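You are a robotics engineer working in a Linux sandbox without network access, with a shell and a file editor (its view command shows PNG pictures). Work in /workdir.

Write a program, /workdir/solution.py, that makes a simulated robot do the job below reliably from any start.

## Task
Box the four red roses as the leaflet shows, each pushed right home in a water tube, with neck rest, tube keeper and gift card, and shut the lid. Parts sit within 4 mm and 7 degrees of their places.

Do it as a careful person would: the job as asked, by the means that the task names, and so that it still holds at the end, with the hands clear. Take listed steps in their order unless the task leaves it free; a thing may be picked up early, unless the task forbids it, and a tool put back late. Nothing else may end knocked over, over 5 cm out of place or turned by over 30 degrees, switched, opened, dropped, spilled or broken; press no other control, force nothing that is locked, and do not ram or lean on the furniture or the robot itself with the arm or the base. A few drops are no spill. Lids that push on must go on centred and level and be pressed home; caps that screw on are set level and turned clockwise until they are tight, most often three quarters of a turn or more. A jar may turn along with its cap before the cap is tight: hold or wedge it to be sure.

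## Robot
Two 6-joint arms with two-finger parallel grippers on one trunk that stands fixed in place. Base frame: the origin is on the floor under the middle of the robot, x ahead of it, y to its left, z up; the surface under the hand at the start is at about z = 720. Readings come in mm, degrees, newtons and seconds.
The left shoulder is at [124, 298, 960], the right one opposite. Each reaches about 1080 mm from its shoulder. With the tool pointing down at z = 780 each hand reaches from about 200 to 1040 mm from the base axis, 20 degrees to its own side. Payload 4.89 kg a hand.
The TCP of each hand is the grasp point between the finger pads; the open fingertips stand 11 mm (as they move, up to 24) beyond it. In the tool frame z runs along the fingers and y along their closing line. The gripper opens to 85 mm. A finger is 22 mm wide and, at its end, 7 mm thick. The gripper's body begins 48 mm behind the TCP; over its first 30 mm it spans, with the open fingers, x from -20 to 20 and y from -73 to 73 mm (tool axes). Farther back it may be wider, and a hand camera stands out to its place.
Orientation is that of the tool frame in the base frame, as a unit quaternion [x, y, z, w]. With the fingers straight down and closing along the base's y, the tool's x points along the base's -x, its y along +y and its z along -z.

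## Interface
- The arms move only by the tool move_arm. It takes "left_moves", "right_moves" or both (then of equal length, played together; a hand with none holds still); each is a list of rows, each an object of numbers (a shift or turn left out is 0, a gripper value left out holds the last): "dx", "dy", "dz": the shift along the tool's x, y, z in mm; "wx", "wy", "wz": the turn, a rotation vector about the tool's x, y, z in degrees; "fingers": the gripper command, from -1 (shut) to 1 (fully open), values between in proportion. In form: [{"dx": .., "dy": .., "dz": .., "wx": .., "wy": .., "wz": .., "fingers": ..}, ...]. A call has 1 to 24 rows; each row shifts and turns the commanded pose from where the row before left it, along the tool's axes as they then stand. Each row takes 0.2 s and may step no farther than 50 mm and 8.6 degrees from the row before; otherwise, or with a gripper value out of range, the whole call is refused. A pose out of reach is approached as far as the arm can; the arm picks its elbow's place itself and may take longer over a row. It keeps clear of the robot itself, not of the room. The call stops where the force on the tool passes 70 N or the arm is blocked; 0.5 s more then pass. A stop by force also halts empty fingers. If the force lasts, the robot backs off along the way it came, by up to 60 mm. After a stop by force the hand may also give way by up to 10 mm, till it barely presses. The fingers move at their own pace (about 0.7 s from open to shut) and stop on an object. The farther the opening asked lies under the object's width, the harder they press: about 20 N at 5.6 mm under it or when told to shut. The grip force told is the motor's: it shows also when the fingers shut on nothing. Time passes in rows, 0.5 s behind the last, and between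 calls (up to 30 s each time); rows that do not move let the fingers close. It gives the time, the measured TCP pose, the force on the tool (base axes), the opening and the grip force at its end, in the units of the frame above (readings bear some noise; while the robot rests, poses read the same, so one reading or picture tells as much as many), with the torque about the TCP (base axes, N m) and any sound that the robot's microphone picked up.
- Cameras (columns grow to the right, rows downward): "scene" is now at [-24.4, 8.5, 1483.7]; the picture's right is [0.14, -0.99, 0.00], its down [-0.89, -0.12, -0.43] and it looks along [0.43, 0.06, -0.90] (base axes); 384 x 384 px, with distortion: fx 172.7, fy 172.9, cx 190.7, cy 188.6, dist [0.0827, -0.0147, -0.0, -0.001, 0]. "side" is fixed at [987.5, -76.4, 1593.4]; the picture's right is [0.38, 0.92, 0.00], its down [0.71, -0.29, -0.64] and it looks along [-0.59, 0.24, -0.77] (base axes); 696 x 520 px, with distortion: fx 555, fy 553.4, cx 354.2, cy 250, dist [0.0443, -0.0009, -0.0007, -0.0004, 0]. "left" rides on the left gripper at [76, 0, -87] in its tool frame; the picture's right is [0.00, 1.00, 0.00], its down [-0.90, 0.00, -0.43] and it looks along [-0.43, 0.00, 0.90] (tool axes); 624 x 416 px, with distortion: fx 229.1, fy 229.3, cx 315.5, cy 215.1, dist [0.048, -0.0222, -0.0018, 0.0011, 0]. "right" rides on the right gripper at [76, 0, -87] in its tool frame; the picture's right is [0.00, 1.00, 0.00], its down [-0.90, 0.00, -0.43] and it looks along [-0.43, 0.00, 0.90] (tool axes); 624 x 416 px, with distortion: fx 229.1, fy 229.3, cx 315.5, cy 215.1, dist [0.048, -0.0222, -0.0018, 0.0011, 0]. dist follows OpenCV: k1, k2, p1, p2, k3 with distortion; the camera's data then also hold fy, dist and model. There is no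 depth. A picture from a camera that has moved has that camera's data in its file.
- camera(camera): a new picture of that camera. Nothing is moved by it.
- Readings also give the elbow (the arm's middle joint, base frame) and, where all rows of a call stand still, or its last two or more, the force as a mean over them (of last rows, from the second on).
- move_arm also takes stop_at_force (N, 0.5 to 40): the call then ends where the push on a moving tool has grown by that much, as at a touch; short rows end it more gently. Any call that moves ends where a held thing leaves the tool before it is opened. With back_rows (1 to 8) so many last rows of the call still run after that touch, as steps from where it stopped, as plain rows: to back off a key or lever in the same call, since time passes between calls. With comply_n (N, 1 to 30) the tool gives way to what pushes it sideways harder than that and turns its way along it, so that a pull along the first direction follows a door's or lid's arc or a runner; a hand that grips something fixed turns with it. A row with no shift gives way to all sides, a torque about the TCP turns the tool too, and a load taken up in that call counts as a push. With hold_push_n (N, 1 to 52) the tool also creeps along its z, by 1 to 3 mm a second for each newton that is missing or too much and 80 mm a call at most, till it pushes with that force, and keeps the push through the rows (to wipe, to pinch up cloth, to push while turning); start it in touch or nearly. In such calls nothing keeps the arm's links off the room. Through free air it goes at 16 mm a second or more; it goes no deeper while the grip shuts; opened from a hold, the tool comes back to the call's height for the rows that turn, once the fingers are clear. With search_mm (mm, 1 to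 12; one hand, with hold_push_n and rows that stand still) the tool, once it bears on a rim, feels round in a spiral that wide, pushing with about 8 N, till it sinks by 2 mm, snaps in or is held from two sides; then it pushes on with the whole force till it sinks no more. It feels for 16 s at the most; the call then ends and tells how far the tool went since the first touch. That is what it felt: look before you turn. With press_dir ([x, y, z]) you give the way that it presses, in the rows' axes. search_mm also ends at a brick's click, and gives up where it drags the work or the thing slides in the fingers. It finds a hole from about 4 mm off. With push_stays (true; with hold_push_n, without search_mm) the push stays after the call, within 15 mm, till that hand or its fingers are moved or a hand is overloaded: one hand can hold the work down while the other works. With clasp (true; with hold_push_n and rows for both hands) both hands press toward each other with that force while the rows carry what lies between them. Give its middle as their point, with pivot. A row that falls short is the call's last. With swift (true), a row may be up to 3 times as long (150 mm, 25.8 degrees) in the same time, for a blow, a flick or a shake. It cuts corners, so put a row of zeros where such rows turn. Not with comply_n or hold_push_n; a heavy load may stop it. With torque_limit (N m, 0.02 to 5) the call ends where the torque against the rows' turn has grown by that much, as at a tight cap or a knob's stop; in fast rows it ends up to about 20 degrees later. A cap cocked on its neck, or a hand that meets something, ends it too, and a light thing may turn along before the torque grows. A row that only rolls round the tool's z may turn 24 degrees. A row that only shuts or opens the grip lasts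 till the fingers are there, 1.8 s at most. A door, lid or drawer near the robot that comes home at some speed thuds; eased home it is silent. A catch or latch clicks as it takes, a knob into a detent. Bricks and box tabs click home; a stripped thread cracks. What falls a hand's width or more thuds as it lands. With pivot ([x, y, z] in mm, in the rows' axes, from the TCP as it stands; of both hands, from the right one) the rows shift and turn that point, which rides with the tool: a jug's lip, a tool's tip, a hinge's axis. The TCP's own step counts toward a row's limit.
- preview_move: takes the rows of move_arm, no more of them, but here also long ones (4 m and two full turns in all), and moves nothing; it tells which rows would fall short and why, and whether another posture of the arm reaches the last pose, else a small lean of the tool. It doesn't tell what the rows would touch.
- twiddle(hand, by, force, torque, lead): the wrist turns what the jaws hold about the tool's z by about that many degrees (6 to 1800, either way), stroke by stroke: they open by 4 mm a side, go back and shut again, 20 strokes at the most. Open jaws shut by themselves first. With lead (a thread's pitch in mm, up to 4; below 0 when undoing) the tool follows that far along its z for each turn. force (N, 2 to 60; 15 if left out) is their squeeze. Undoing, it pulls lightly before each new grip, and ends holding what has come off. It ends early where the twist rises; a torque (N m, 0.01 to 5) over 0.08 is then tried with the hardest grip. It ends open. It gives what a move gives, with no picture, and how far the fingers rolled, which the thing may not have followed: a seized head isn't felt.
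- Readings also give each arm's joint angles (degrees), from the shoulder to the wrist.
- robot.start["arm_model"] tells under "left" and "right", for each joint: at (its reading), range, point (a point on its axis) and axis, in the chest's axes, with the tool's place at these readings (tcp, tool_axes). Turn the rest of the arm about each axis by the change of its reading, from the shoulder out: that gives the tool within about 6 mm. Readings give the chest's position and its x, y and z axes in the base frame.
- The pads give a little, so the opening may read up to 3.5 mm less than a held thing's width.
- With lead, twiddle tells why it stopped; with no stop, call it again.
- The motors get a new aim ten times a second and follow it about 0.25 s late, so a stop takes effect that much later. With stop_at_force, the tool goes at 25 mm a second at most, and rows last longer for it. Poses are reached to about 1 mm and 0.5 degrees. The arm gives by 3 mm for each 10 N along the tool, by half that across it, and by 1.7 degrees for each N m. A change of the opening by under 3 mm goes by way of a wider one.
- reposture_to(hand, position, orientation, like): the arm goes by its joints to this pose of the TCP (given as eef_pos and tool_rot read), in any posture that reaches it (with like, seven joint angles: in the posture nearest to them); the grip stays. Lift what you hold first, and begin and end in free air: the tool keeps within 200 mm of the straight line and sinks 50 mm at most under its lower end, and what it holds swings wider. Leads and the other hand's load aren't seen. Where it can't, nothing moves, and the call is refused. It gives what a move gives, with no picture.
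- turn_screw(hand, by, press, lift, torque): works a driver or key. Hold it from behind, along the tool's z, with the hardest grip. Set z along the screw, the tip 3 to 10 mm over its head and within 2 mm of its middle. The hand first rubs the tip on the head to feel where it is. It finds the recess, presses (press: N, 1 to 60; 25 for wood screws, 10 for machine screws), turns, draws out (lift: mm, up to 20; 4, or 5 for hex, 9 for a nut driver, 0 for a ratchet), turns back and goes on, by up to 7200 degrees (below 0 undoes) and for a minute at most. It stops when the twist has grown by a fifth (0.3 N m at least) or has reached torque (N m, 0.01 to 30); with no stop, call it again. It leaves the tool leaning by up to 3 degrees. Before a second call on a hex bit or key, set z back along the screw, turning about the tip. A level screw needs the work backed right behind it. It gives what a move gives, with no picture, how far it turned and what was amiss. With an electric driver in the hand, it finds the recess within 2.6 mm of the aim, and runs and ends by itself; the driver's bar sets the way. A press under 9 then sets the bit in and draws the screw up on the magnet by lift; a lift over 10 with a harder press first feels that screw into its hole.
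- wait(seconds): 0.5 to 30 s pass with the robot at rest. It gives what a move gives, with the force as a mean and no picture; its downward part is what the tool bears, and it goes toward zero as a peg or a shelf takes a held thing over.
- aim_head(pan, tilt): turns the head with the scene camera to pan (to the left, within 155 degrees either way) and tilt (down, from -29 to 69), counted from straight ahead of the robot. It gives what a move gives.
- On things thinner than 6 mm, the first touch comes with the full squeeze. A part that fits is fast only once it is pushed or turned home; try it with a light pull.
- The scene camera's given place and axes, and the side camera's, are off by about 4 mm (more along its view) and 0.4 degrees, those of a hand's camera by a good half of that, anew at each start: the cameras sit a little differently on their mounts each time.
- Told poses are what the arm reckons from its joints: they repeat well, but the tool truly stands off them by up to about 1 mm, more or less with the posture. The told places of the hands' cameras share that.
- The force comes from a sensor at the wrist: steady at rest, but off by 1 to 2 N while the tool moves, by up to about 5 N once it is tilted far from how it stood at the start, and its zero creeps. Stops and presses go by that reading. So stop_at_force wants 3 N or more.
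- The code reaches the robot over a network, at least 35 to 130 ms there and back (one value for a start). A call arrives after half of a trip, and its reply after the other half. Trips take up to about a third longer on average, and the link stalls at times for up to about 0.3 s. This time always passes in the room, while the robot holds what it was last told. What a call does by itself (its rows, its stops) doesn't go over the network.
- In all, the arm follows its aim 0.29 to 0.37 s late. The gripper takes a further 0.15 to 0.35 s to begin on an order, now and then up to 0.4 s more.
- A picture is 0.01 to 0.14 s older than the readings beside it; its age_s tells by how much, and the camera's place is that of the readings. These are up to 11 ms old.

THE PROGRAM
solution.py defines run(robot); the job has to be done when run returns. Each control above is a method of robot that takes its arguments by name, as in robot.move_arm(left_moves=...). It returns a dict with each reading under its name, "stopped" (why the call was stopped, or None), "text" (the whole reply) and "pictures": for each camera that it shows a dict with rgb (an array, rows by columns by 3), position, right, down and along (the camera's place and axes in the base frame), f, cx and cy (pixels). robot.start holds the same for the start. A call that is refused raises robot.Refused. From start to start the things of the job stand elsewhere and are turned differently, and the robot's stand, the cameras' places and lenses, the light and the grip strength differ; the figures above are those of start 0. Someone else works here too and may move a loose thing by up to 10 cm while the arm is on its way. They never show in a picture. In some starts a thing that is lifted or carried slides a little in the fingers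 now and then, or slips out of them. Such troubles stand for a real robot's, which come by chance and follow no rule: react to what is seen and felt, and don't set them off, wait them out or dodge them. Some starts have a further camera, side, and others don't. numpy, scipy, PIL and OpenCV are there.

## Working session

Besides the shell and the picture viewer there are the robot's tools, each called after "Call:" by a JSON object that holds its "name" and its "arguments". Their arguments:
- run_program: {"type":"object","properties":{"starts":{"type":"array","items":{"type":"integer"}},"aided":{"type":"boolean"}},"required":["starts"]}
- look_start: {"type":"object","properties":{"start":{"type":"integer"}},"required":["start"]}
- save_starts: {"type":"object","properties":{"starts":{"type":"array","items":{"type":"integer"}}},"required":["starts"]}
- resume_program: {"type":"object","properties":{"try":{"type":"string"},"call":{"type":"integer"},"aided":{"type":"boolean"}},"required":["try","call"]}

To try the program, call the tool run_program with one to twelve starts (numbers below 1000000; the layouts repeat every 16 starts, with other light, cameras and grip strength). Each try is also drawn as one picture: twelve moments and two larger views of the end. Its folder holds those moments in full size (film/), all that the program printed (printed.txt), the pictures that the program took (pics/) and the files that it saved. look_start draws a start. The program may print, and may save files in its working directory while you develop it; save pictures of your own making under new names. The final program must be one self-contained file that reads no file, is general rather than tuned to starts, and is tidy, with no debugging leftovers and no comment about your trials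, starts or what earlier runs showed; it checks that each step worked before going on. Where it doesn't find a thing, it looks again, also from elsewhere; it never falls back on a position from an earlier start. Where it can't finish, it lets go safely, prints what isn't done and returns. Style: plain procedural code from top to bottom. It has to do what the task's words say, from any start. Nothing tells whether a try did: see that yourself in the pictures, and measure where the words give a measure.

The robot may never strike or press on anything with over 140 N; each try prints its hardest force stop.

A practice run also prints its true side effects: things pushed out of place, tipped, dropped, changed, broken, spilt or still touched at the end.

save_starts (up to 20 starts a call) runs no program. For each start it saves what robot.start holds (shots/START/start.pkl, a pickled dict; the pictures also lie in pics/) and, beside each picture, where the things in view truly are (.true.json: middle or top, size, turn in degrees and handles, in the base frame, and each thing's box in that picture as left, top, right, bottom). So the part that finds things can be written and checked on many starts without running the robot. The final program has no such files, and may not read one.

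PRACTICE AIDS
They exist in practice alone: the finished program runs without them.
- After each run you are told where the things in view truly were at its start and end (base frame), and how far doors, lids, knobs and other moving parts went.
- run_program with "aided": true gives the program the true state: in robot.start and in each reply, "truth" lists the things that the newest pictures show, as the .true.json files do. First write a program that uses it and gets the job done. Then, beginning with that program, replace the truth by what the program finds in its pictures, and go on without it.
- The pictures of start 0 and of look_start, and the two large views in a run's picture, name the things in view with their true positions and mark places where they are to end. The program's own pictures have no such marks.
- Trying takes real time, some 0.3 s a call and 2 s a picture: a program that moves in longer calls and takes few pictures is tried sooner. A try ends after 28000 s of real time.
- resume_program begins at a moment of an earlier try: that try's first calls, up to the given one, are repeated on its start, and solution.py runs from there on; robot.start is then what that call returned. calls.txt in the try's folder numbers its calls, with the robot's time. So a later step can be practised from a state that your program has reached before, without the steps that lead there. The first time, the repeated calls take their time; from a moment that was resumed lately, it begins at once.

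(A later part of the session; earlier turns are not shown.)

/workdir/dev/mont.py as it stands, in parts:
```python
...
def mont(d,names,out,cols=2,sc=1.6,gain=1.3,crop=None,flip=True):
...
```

View /workdir/start0/pics/000_side.png

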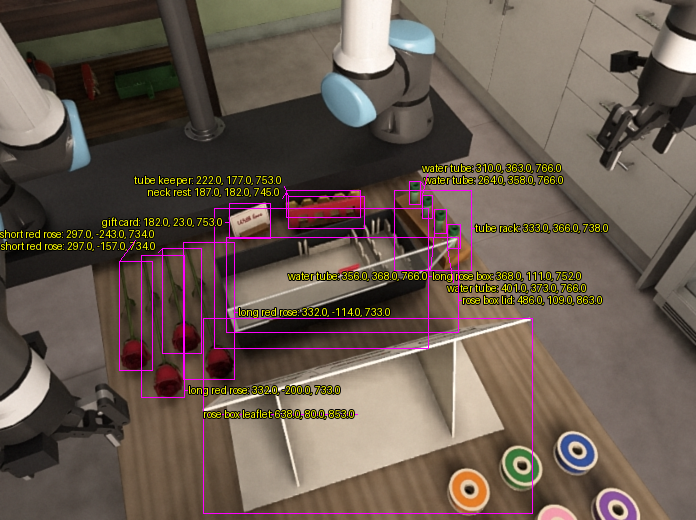

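```bash
cd /workdir; cat dev/ds.py dev/e9.py dev/e1.py dev/mont.py; ls runs; ls runs/014 | head -20; ls runs/015/*/ | head -40; cat dev/geo.py | head -60
```

```text
import glob,os,re,pickle,numpy as np
RUNS={int(re.search(r'start(\d+)',d).group(1)):os.path.basename(d) for d in sorted(glob.glob('/workdir/runs/01[234]_start*'))}
RUNS=dict(sorted(RUNS.items()))
def L(s,n):
    d=RUNS[s] if isinstance(s,int) else s
    f=f'/workdir/runs/{d}/{n}.pkl'
    return pickle.load(open(f,'rb')) if os.path.exists(f) else None
def T(V,name): return [t for t in V['truth'] if t['name']==name]
from lib import *
for s in S15:
    setup(s);r='015_start%d'%s;v=VW(r,'front');t0=time.time();print(s,end=' ')
    for part in (CARD,NECK_REST,KEEPER):
        p,q=find_standing(v,part);t=T(v,part['name']) or T(VW(r,'sv_c'),part['name'])
        print(part['name'][:4],'%.2f'%q,R1(err(p,t[0])[[0,1,3]]) if p else None,end=' | ')
    print('%.1fs'%(time.time()-t0),end=' ');t0=time.time()
    v=VW(r,'roses');rs=find_roses(v);tr=T(v,'long red rose')+T(v,'short red rose')
    for x in rs:
        c=to_world(x['pose'],[x['length']/2-1,0,0]);t=min(tr,key=lambda t:distance(t['centre'],c));print('[%s %d]'%(R1(np.r_[(c-t['centre'])[:2],heading(x['pose'][1][:,0])]),t['size'][2]-x['length']),end='')
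    print(' %.1fs'%(time.time()-t0));t0=time.time()
    v=VW(r,'rack');ts=find_tubes([v,VW(r,'front')]);tr=T(v,'water tube')
    for p in ts:
        c=to_world(p,[26,0,0]);t=min(tr,key=lambda t:distance(t['centre'],c));print('  [%s]'%R1(c-t['centre']),end='')
    print(' %.1fs'%(time.time()-t0))
from lib import *
C={}
for s in RUNS:
    state.update(mount={},white={});r='015_start%d'%s if s in S15 else s
    v=VW(r,'sv_c');b=T(v,'long rose box')[0];t0=time.time()
    p=search_box(v,np.arange(300,680,12),np.arange(-200,240,12),np.arange(-105,-74,7.5));p,q1=fit_box([v],p)
    vs=[VW(r,n) for n in (['calC','calB','calD'] if s in S15 else ['cal0','cal1','cal2'][:2 if s==15 else 3]+['neck_done'])]
    balance_white(vs[0],p)
    if s in S15: vs.append(VW(r,'calA'))
    _pe=pad_edges;pad_edges=lambda v:_pe(v) if abs(v['gap']-20)<2 else []
    p,q=fit_mount(vs+[v],p);pad_edges=_pe;t1=time.time()-t0
    C[s]=dict(mount=state['mount']['right'],white=state['white']['right'],box=p)
    print(s,'%.2f %.2f'%(q1,q),err(p,b)[[0,1,3]],state['mount']['right'][0]-CAMERA,'%.1fs'%t1,end=' | ')
    for n in ('card_over','neck_over','r0_box','r3_box','tube_over'):
        v=VW(s,n)
        if v is None or s in(9,10,15) and n[0]=='c':continue
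        p2,q=fit_box([v],p,3,(5,3,2));print(n[:2],'%.2f'%q,np.round(err(p2,T(v,'long rose box')[0])[[0,1,3]],1),end=' ')
    print()
pickle.dump(C,open('cal.pkl','wb'))
import cv2,pickle,numpy as np,sys
def load(d,n): return pickle.load(open(f'/workdir/runs/{d}/{n}.pkl','rb'))
def mont(d,names,out,cols=2,sc=1.6,gain=1.3,crop=None,flip=True):
    o=[]
    for n in names:
        im=load(d,n)['pic']['rgb'][:,:,::-1]
        if flip: im=im[::-1,::-1]
        if crop: im=im[crop[1]:crop[3],crop[0]:crop[2]]
        im=np.clip(255*(im/255*gain)**0.8,0,255).astype(np.uint8)
        im=cv2.resize(im,None,fx=sc,fy=sc,interpolation=cv2.INTER_CUBIC)
        cv2.putText(im,n,(5,20),0,0.7,(0,255,255),2)
        o.append(im)
    while len(o)%cols:o.append(o[0]*0)
    cv2.imwrite('/workdir/pics/'+out+'.png',np.vstack([np.hstack(o[i:i+cols]) for i in range(0,len(o),cols)]))
002_start0
003_start0
004_start0
005_start0
006_start0
007_start0
008_start0
009_start0
010_start0
011_start0
012_start0
012_start6
013_start1
013_start16
013_start2
013_start22
013_start3
013_start8
014_start10
014_start11
014_start12
014_start13
014_start14
014_start15
014_start17
014_start18
014_start4
014_start5
014_start7
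014_start9
015_start0
015_start1
015_start10
015_start13
015_start14
015_start22
015_start3
015_start4
015_start5
015_start7
015_start8
015_start9
import cv2,pickle,numpy as np
from scipy.spatial.transform import Rotation as Rot
from scipy.optimize import least_squares
from mont import load
def cam(p,d=None):
    M=np.array([p['right'],p['down'],p['along']],float)
    u,_,v=np.linalg.svd(M);M=u@v
    c=np.array(p['position'],float)
    if d is not None:
        c=c+M.T@d[:3]; M=Rot.from_rotvec(d[3:],degrees=True).as_matrix().T@M
    return c,M
def proj(p,P,d=None):
    c,M=cam(p,d);q=(np.asarray(P,float)-c)@M.T
    x,y=q[...,0]/q[...,2],q[...,1]/q[...,2]
    k1,k2,p1,p2,k3=p['dist'];r=x*x+y*y;s=1+r*(k1+r*(k2+r*k3))
    return np.stack([p['f']*(x*s+2*p1*x*y+p2*(r+2*x*x))+p['cx'],p['fy']*(y*s+p1*(r+2*y*y)+2*p2*x*y)+p['cy']],-1)
def ray(p,uv,d=None):
    c,M=cam(p,d)
    K=np.array([[p['f'],0,p['cx']],[0,p['fy'],p['cy']],[0,0,1]])
    n=cv2.undistortPoints(np.asarray(uv,float).reshape(-1,1,2),K,np.array(p['dist'],float)).reshape(-1,2)
    return c,np.c_[n,np.ones(len(n))]@M
def ortho(p,o,ex,ey,xr,yr,sc,d=None,grid=10,gain=1.3):
    xs=np.arange(xr[0],xr[1],1/sc);ys=np.arange(yr[1],yr[0],-1/sc)
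    P=np.array(o)+xs[None,:,None]*np.array(ex)+ys[:,None,None]*np.array(ey)
    uv=proj(p,P,d).astype(np.float32)
    im=cv2.remap(p['rgb'][:,:,::-1].copy(),uv[...,0],uv[...,1],cv2.INTER_CUBIC)
    im=np.clip(255*(im/255*gain)**0.8,0,255).astype(np.uint8)
    if grid:
        ov=im.copy()
        for x in range(int(np.ceil(xr[0]/grid))*grid,int(xr[1]),grid):
            X=int(round((x-xr[0])*sc));cv2.line(ov,(X,0),(X,9999),(255,200,0),1)
        for y in range(int(np.ceil(yr[0]/grid))*grid,int(yr[1]),grid):
            Y=int(round((yr[1]-y)*sc));cv2.line(ov,(0,Y),(9999,Y),(255,200,0),1)
        im=cv2.addWeighted(im,.65,ov,.35,0)
        for x in range(int(np.ceil(xr[0]/grid))*grid,int(xr[1]),grid):
            cv2.putText(im,str(x),(int((x-xr[0])*sc)-10,12),0,0.4,(0,255,255),1)
        for y in range(int(np.ceil(yr[0]/grid))*grid,int(yr[1]),grid):
            cv2.putText(im,str(y),(0,int((yr[1]-y)*sc)+4),0,0.4,(0,255,255),1)
    return im
def yawR(d): return Rot.from_euler('z',d,degrees=True).as_matrix()
def save(n,im): cv2.imwrite('/workdir/pics/'+n+'.png',im)
def draw(p,segs,d=None,sc=2.5,col=(0,255,0)):
    im=cv2.resize(np.clip(255*(p['rgb'][:,:,::-1]/255*1.3)**0.8,0,255).astype(np.uint8),None,fx=sc,fy=sc,interpolation=cv2.INTER_CUBIC)
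    c,M=cam(p,d)
    for a,b in segs:
        P=np.linspace(a,b,40);q=(P-c)@M.T;ok=(q[:,2]>20)&(np.hypot(q[:,0],q[:,1])<1.7*q[:,2])
        uv=(proj(p,P[ok],d)+.5)*sc-.5
        if len(uv)>1:cv2.polylines(im,[np.round(uv*16).astype(np.int32)],False,col,1,cv2.LINE_AA,4)
    return im[::-1,::-1]
def boxsegs(lo,hi):
    S=[]
    import itertools
    for ax in range(3):
        for c in itertools.product([0,1],repeat=2):
            a=[0,0,0];o=[i for i in range(3) if i!=ax]
            for i,k in zip(o,c):a[i]=(lo,hi)[k][i]
            b=list(a);a[ax]=lo[ax];b[ax]=hi[ax];S.append((np.array(a,float),np.array(b,float)))
    return Sls: cannot access 'runs/014': No such file or directory
ls: cannot access 'runs/015/*/': No such file or directory
```

```bash
cd /workdir/dev; python -c "
from mont import *
mont('013_start3',['card_pre','card_grip','card_over','card_done','neck_pre','neck_grip','neck_over','neck_done'],'a',cols=2,sc=1.15)
mont('013_start3',['r1_pre0','r1_grip','r1_up','r1_over','r1_home','r1_lift','r1_box','r1_done'],'b',cols=2,sc=1.15)
"
```

```text
(no output)
```

View /workdir/pics/a.png

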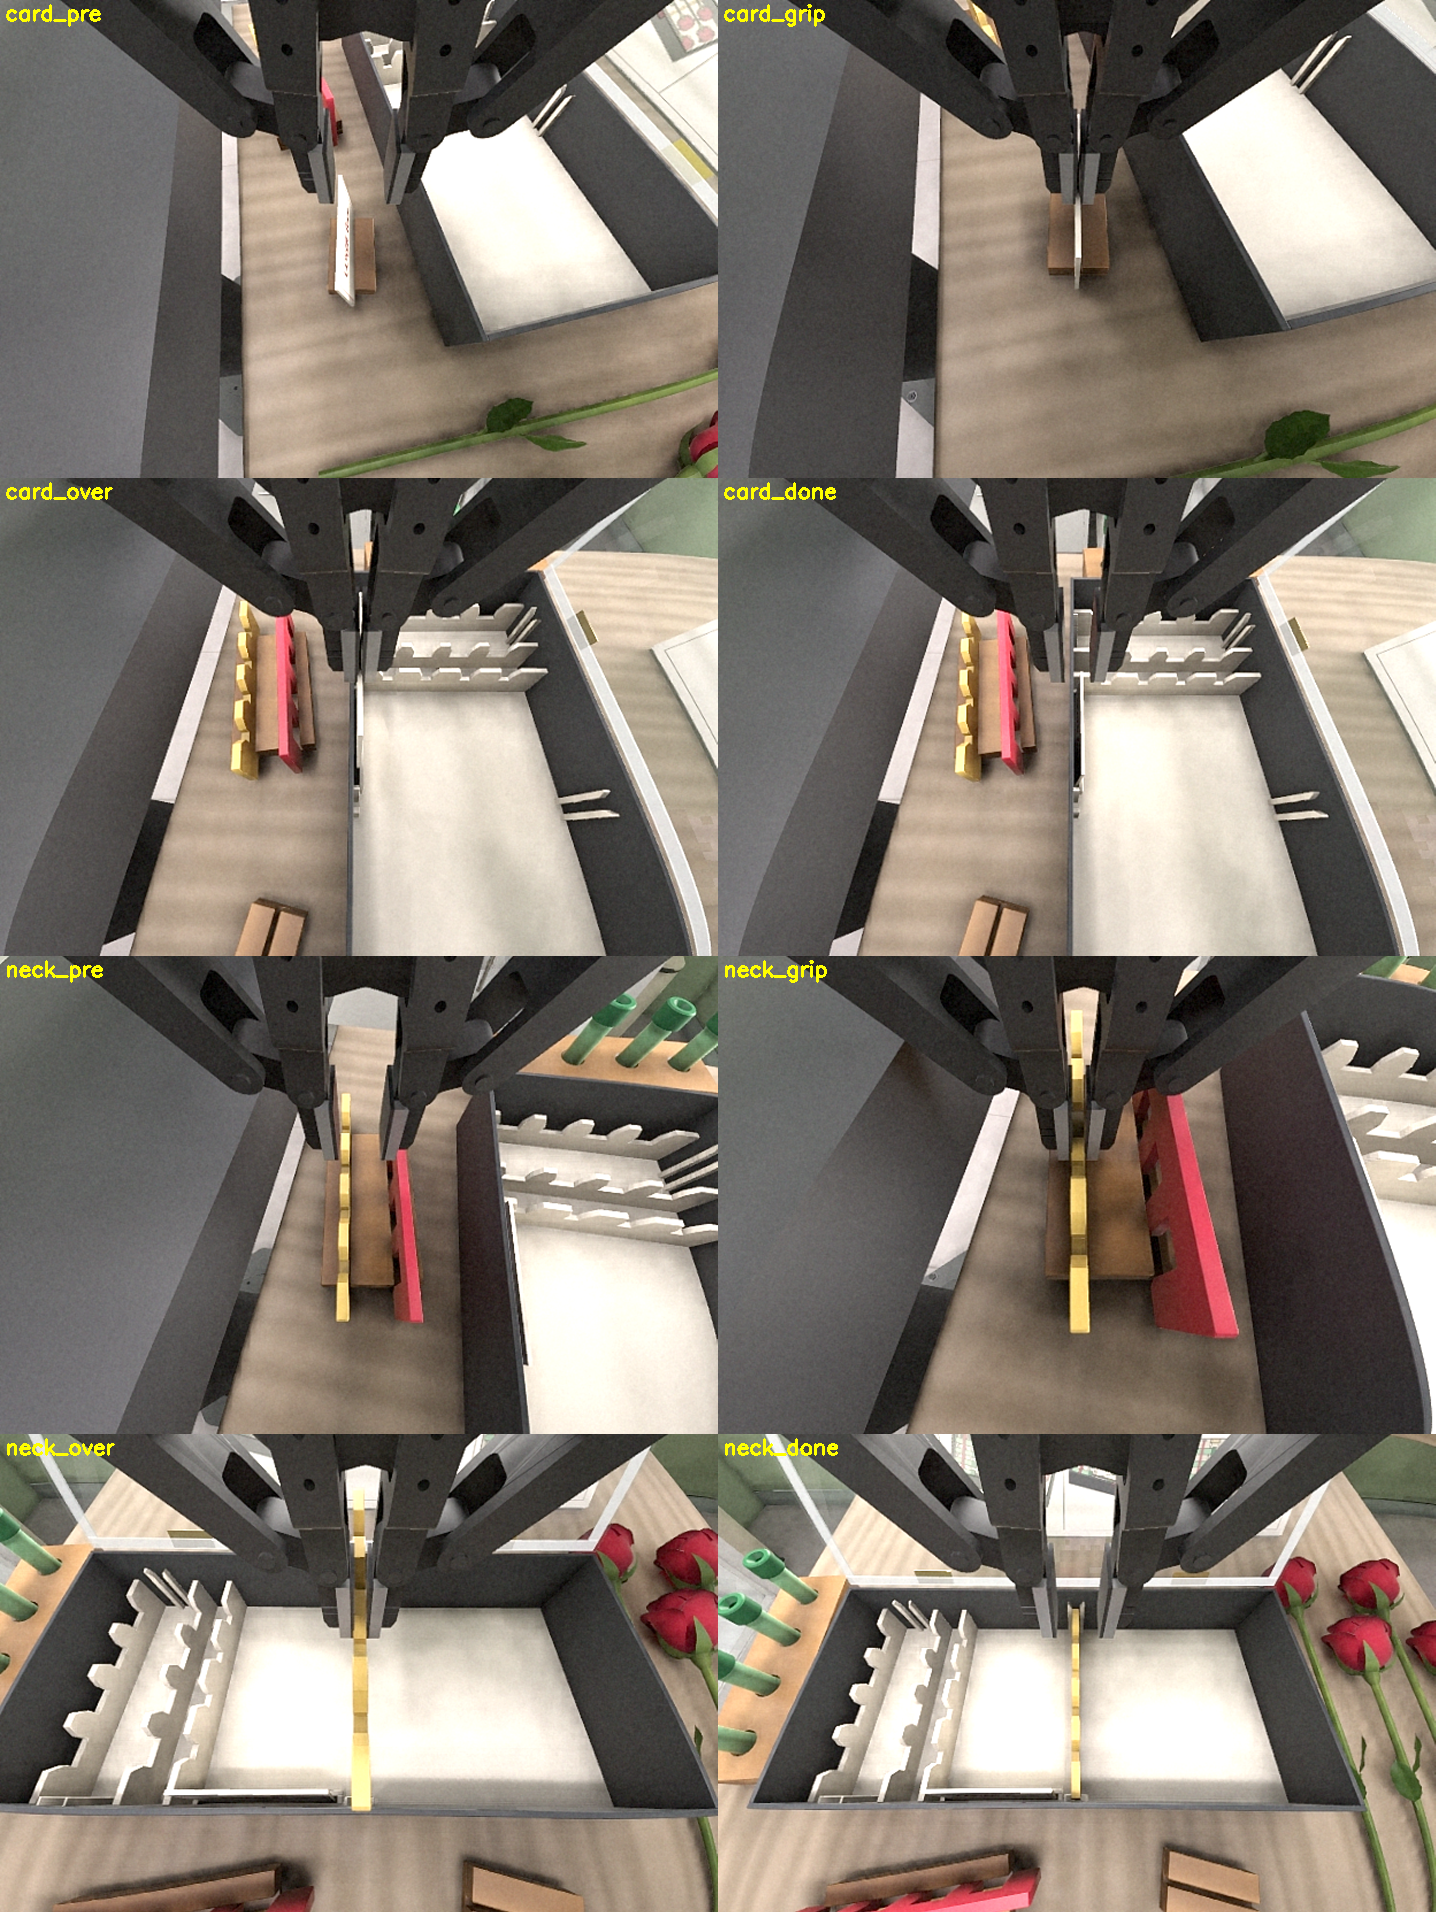

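View /workdir/pics/b.png

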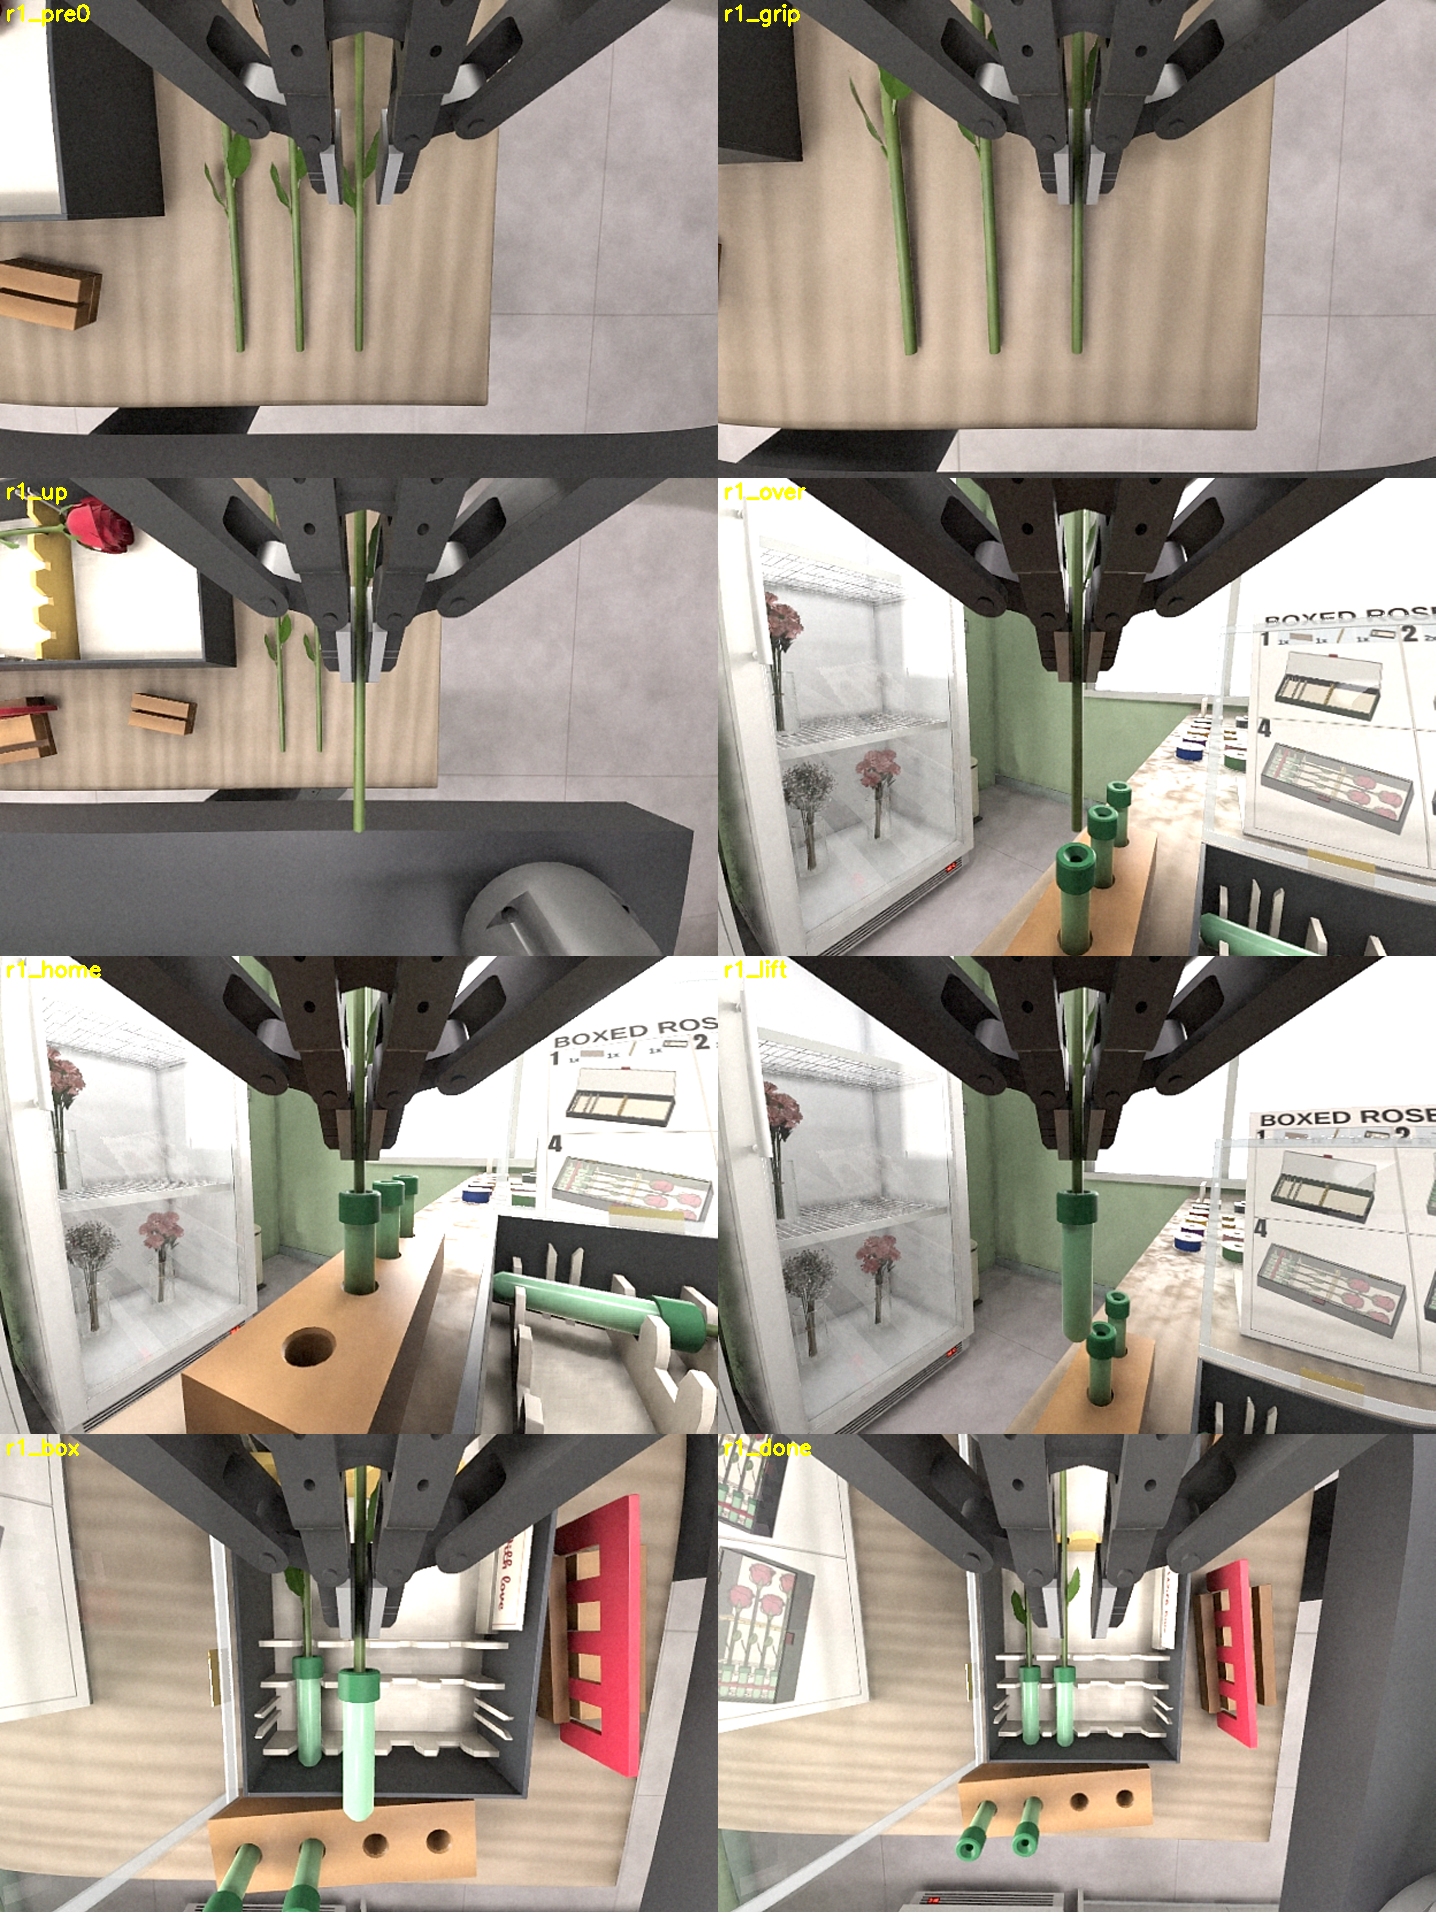

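```bash
cd /workdir/runs; grep -h "hold card" 01[234]*/out.txt | awk '{print $(NF-1)}' | tr '\n' ' '; echo; grep -h "hold neck" 01[234]*/out.txt | awk '{print $(NF-1)}' | tr '\n' ' '; echo; grep -h "hold r1" 01[234]*/out.txt | awk '{print $(NF-1)}' | tr '\n' ' '; echo; grep -h heard 01[234]*/out.txt | sed 's/[0-9.]*//g' | sort | uniq -c; grep STUCK 01[234]*/out.txt; grep -h " home" 01[234]*/out.txt | awk '{print $3}' | tr '\n' ' '; echo; grep -h " laid" 01[234]*/out.txt | awk '{print $3}' | tr '\n' ' '; echo;  grep -h " seat" 01[234]*/out.txt | awk '{print $3}' | tr '\n' ' '; echo; grep -h "PLACED gift" 01[234]*/out.txt | cut -c17- | tr '\n' ';'; cd ../dev; cat slides.py; python slides.py | head -70
```

```text
1.9 2.0 2.1 1.9 1.9 2.1 0.0 2.0 2.0 2.0 2.0 0.0 2.1 2.0 2.0 1.9 2.0 0.0 
6.1 5.9 6.1 6.1 6.0 6.0 6.0 6.0 6.0 5.9 5.9 6.1 6.0 6.0 6.0 5.9 6.0 6.1 
6.1 5.9 6.1 6.1 6.0 6.0 6.0 6.0 6.0 5.9 5.9 6.1 6.0 6.0 6.0 5.9 6.0 6.1 
      1    card heard: thud
      2    lid heard: thud
     68    r heard: snap
      3    r heard: thud
014_start11/out.txt:  STUCK r0 -0.4
014_start15/out.txt:  STUCK r1 -19.1
014_start4/out.txt:  STUCK r2 -74.4
014_start5/out.txt:  STUCK r2 -19.7
-64.3 -64.5 -64.7 -64.2 -63.9 -64.1 -64.1 -64.8 -65.2 -63.7 -64.1 -65.1 -74.4 -64.1 -64.2 -64.9 -62.3 -61.2 -64.1 -65.0 -64.7 -63.6 -63.6 -64.0 -61.5 -64.2 -64.1 -49.4 -64.9 -64.9 -65.5 -63.6 -63.6 -63.8 -63.7 -63.9 -63.9 -63.9 -64.5 -63.9 -63.0 -61.0 -63.1 -65.1 -61.6 -64.0 -64.4 -64.2 -64.1 -63.9 -64.4 -65.3 -64.2 -64.7 -65.0 -64.1 -64.3 -73.6 -64.5 -64.3 -62.0 -64.4 -64.7 -64.1 -64.2 -64.2 -64.2 -64.3 -62.9 -63.2 -62.7 
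0.0 0.1 0.2 -0.1 -0.1 0.0 0.1 -0.1 0.1 0.2 1.1 0.2 -3.5 0.2 0.2 0.4 -0.2 25.2 0.5 0.4 0.1 0.1 0.1 -0.1 25.4 -0.8 -0.1 18.9 0.6 0.4 0.7 0.2 0.4 0.0 0.1 2.9 0.9 -0.1 0.1 0.4 0.1 36.4 0.5 0.3 0.6 -0.1 0.3 1.0 0.3 0.1 0.6 0.2 -0.2 -0.0 0.3 0.0 0.1 317.7 -0.3 0.1 0.4 2.0 1.0 0.4 0.3 0.4 0.3 0.7 0.1 0.1 0.3 
1.8 0.6 2.6 0.2 1.4 1.2 0.8 7.4 1.3 0.1 0.3 5.1 1.2 52.1 0.7 1.2 0.9 1.8 0.7 6.1 1.3 1.0 1.0 1.1 1.1 0.7 0.9 1.1 0.5 1.1 0.8 2.0 39.2 0.8 
 [-41.6 -77.7  31. ] -91.0 0; [-41.6 -78.7  31. ] -92.0 0; [-41.7 -77.6  31. ] -88.0 2; [-42.6 -77.8  31. ] -91.0 0; [-43.3 -76.3  31. ] -89.0 5; [-43.6 -78.8  31. ] -91.0 0; [ 126.9 -252.7   33. ] -87.0 9; [-43. -78.  31.] -90.0 0; [-42.7 -78.2  31. ] -94.0 0; [-42.2 -78.9  31. ] -87.0 0; [-42.6 -77.8  31. ] -91.0 0; [ 124.5 -199.9   33. ] -97.0 9; [-42.6 -78.8  31. ] -91.0 0; [-45.8 -78.5  40. ] -88.0 15; [-42. -78.  31.] -90.0 0; [-43. -79.  31.] -90.0 0; [ 111.7 -192.7   33. ] -108.0 9;import pickle,numpy as np,sys
def ana(run,tag,name):
    L=pickle.load(open(f'/workdir/runs/{run}/log.pkl','rb'));last=None
    for n,t,tg,p,R,gap,T,txt in L:
        if tg!=tag or gap>8 or n=='camera':continue
        c=[x for x in T if name in x['name']]
        if not c:continue
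        x=min(c,key=lambda x:np.linalg.norm(R.T@(x['centre']-p)-(last if last is not None else [-50,0,-10] if 'rose' in name else [0,0,35])));q=R.T@(x['centre']-p);last=q
        print('  ',t,np.round(p),np.round(q,1),x['yaw'],x['tilt'],gap,'F' if txt else '')
if __name__=='__main__':
    for a in (('013_start3','r0','rose'),('013_start3','r1','red rose'),('013_start8','r3','red rose'),('013_start22','tube','keeper')):
        print(a);ana(*a)
    import glob
    for f in sorted(glob.glob('/workdir/runs/01[23]*/log.pkl')):
        L=pickle.load(open(f,'rb'));seen=[]
        for n,t,tg,p,R,gap,T,txt in L:
            if tg!='start':break
            for x in T:
                k=(x['name'],)+tuple(x['centre'])
                if k not in seen:seen.append(k)
        from collections import Counter
        print(f,{k:v for k,v in Counter(k[0] for k in seen).items() if v!={'water tube':4,'long red rose':2,'short red rose':2}.get(k,1)})
('013_start3', 'r0', 'rose')
   104.3 [ 311. -293.  746.] [-37.7  -0.   -7.6] 1.0 85 6.0 
   105.7 [ 311. -293.  776.] [-37.1  -0.   -7.3] 1.0 85 6.0 
   107.3 [ 310. -293.  916.] [-37.8   0.   -6.9] 2.0 86 6.0 
   110.9 [384.  52. 968.] [-37.7   0.2  -7. ] 0.0 40 6.0 
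   113.9 [337. 298. 945.] [-36.8   0.4  -5.5] 30.0 2 6.0 
   115.0 [336. 300. 916.] [-36.9  -0.7  -5.2] 30.0 2 6.0 
   116.1 [336. 299. 915.] [-37.4   0.4  -4.9] 30.0 2 6.0 
   117.3 [335. 300. 915.] [-36.6   0.3  -4.9] 30.0 2 6.0 
   121.1 [336. 300. 843.] [-36.1  -0.2  -5.1] 30.0 2 6.0 
   123.2 [336. 300. 839.] [-36.5  -0.1  -5.5] 30.0 1 6.0 F
   125.1 [336. 299. 881.] [-36.6   0.6  -5.6] 30.0 2 6.0 
   126.8 [336. 299. 946.] [-35.8  -0.1  -5.7] 30.0 2 6.0 
   129.8 [383.  51. 969.] [-37.    0.5  -5.6] 0.0 41 6.0 
   134.7 [440. 140. 814.] [-35.7   0.2  -5.4] 6.0 92 6.0 
   135.9 [438. 141. 815.] [-36.3   0.6  -5.3] 4.0 91 6.0 
   137.1 [439. 140. 815.] [-36.5  -0.2  -5.2] 6.0 92 6.0 
   140.8 [439. 140. 765.] [-36.  -0.  -6.] 2.0 90 6.0 F
('013_start3', 'r1', 'red rose')
   157.2 [ 312. -250.  747.] [-67.5   0.2 -23. ] -1.0 86 6.0 
   158.6 [ 312. -250.  777.] [-67.9   0.  -23.2] -1.0 86 6.0 
   160.2 [ 312. -250.  918.] [-67.1  -0.  -23.6] -8.0 86 6.0 
   163.5 [382.  52. 971.] [-67.3   0.2 -23.1] 0.0 40 6.0 
   166.5 [380. 303. 947.] [-66.8   0.2 -22.8] 30.0 0 6.0 
   167.6 [380. 303. 917.] [-67.5  -0.4 -23.2] 30.0 0 6.0 
   168.6 [380. 303. 949.] [-66.9  -0.2 -23.3] 30.0 0 6.0 
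   171.6 [378. 302. 946.] [-66.9   0.  -23.6] 30.0 0 6.0 
   172.6 [378. 302. 918.] [-67.    0.7 -22.8] 30.0 0 6.0 
   173.8 [378. 301. 915.] [-67.4   0.1 -22.5] 30.0 0 6.0 
   174.9 [378. 302. 916.] [-67.   -0.1 -23. ] 30.0 0 6.0 
   176.1 [378. 301. 916.] [-67.3   0.5 -22.9] 30.0 0 6.0 
   177.2 [378. 301. 916.] [-67.2   0.3 -22.9] 30.0 0 6.0 
   181.1 [378. 302. 844.] [-64.7   0.5 -21.7] 27.0 0 6.0 
   182.9 [378. 302. 841.] [-65.    0.2 -21.1] 27.0 0 6.0 F
   184.8 [379. 302. 882.] [-64.5  -0.3 -20.9] 27.0 1 6.0 
   186.3 [378. 301. 946.] [-64.9   0.  -21.1] 27.0 0 6.0 
   189.3 [384.  50. 969.] [-64.7  -0.1 -21.2] -3.0 40 6.0 
   193.9 [410. 138. 818.] [-64.2  -0.4 -21.2] 171.0 90 6.0 
   196.3 [410. 138. 793.] [-69.    0.3 -13.2] 111.0 97 6.0 F
('013_start8', 'r3', 'red rose')
   268.0 [ 362. -214.  747.] [-67.6  -0.1 -22.5] 0.0 86 6.0 
   269.4 [ 362. -214.  777.] [-67.1  -0.5 -23.2] -9.0 87 6.0 
   271.0 [ 362. -215.  918.] [-67.1  -0.4 -23.2] -23.0 86 6.0 
   274.1 [440.   2. 971.] [-67.3  -0.2 -22.1] -2.0 40 6.0 
   277.4 [553. 269. 946.] [-66.5  -0.  -19.2] 29.0 3 6.0 
   278.4 [556. 269. 917.] [-66.9   0.1 -18.8] 28.0 3 6.0 
   279.6 [554. 269. 916.] [-67.3   0.1 -18.8] 28.0 3 6.0 
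   282.4 [556. 270. 880.] [-66.6  -0.2 -19.3] 28.0 3 6.0 F
('013_start22', 'tube', 'keeper')
   334.9 [244. 237. 788.] [-0.1  0.2 34.5] -91.0 0 6.1 
   336.4 [244. 237. 813.] [-0.3 -0.  34.8] -91.0 0 6.1 
   337.6 [254. 238. 881.] [-0.5  0.1 34.8] -91.0 0 6.1 
   340.7 [415. 253. 857.] [-1.1 -0.1 41. ] 179.0 0 6.1 
   341.9 [416. 254. 855.] [-0.3 -0.2 41.9] -167.0 0 6.1 
   343.6 [416. 254. 838.] [-0.4 -0.2 41.9] -167.0 0 6.1 
   345.1 [416. 254. 837.] [-1.1  0.2 41.4] 179.0 3 6.1 
   348.1 [416. 254. 792.] [-1.  -1.  41.4] 179.0 0 6.1 F
/workdir/runs/012_start0/log.pkl {}
/workdir/runs/012_start6/log.pkl {}
/workdir/runs/013_start1/log.pkl {}
/workdir/runs/013_start16/log.pkl {}
/workdir/runs/013_start2/log.pkl {}
/workdir/runs/013_start22/log.pkl {}
/workdir/runs/013_start3/log.pkl {'satin reel': 2}
/workdir/runs/013_start8/log.pkl {}
```

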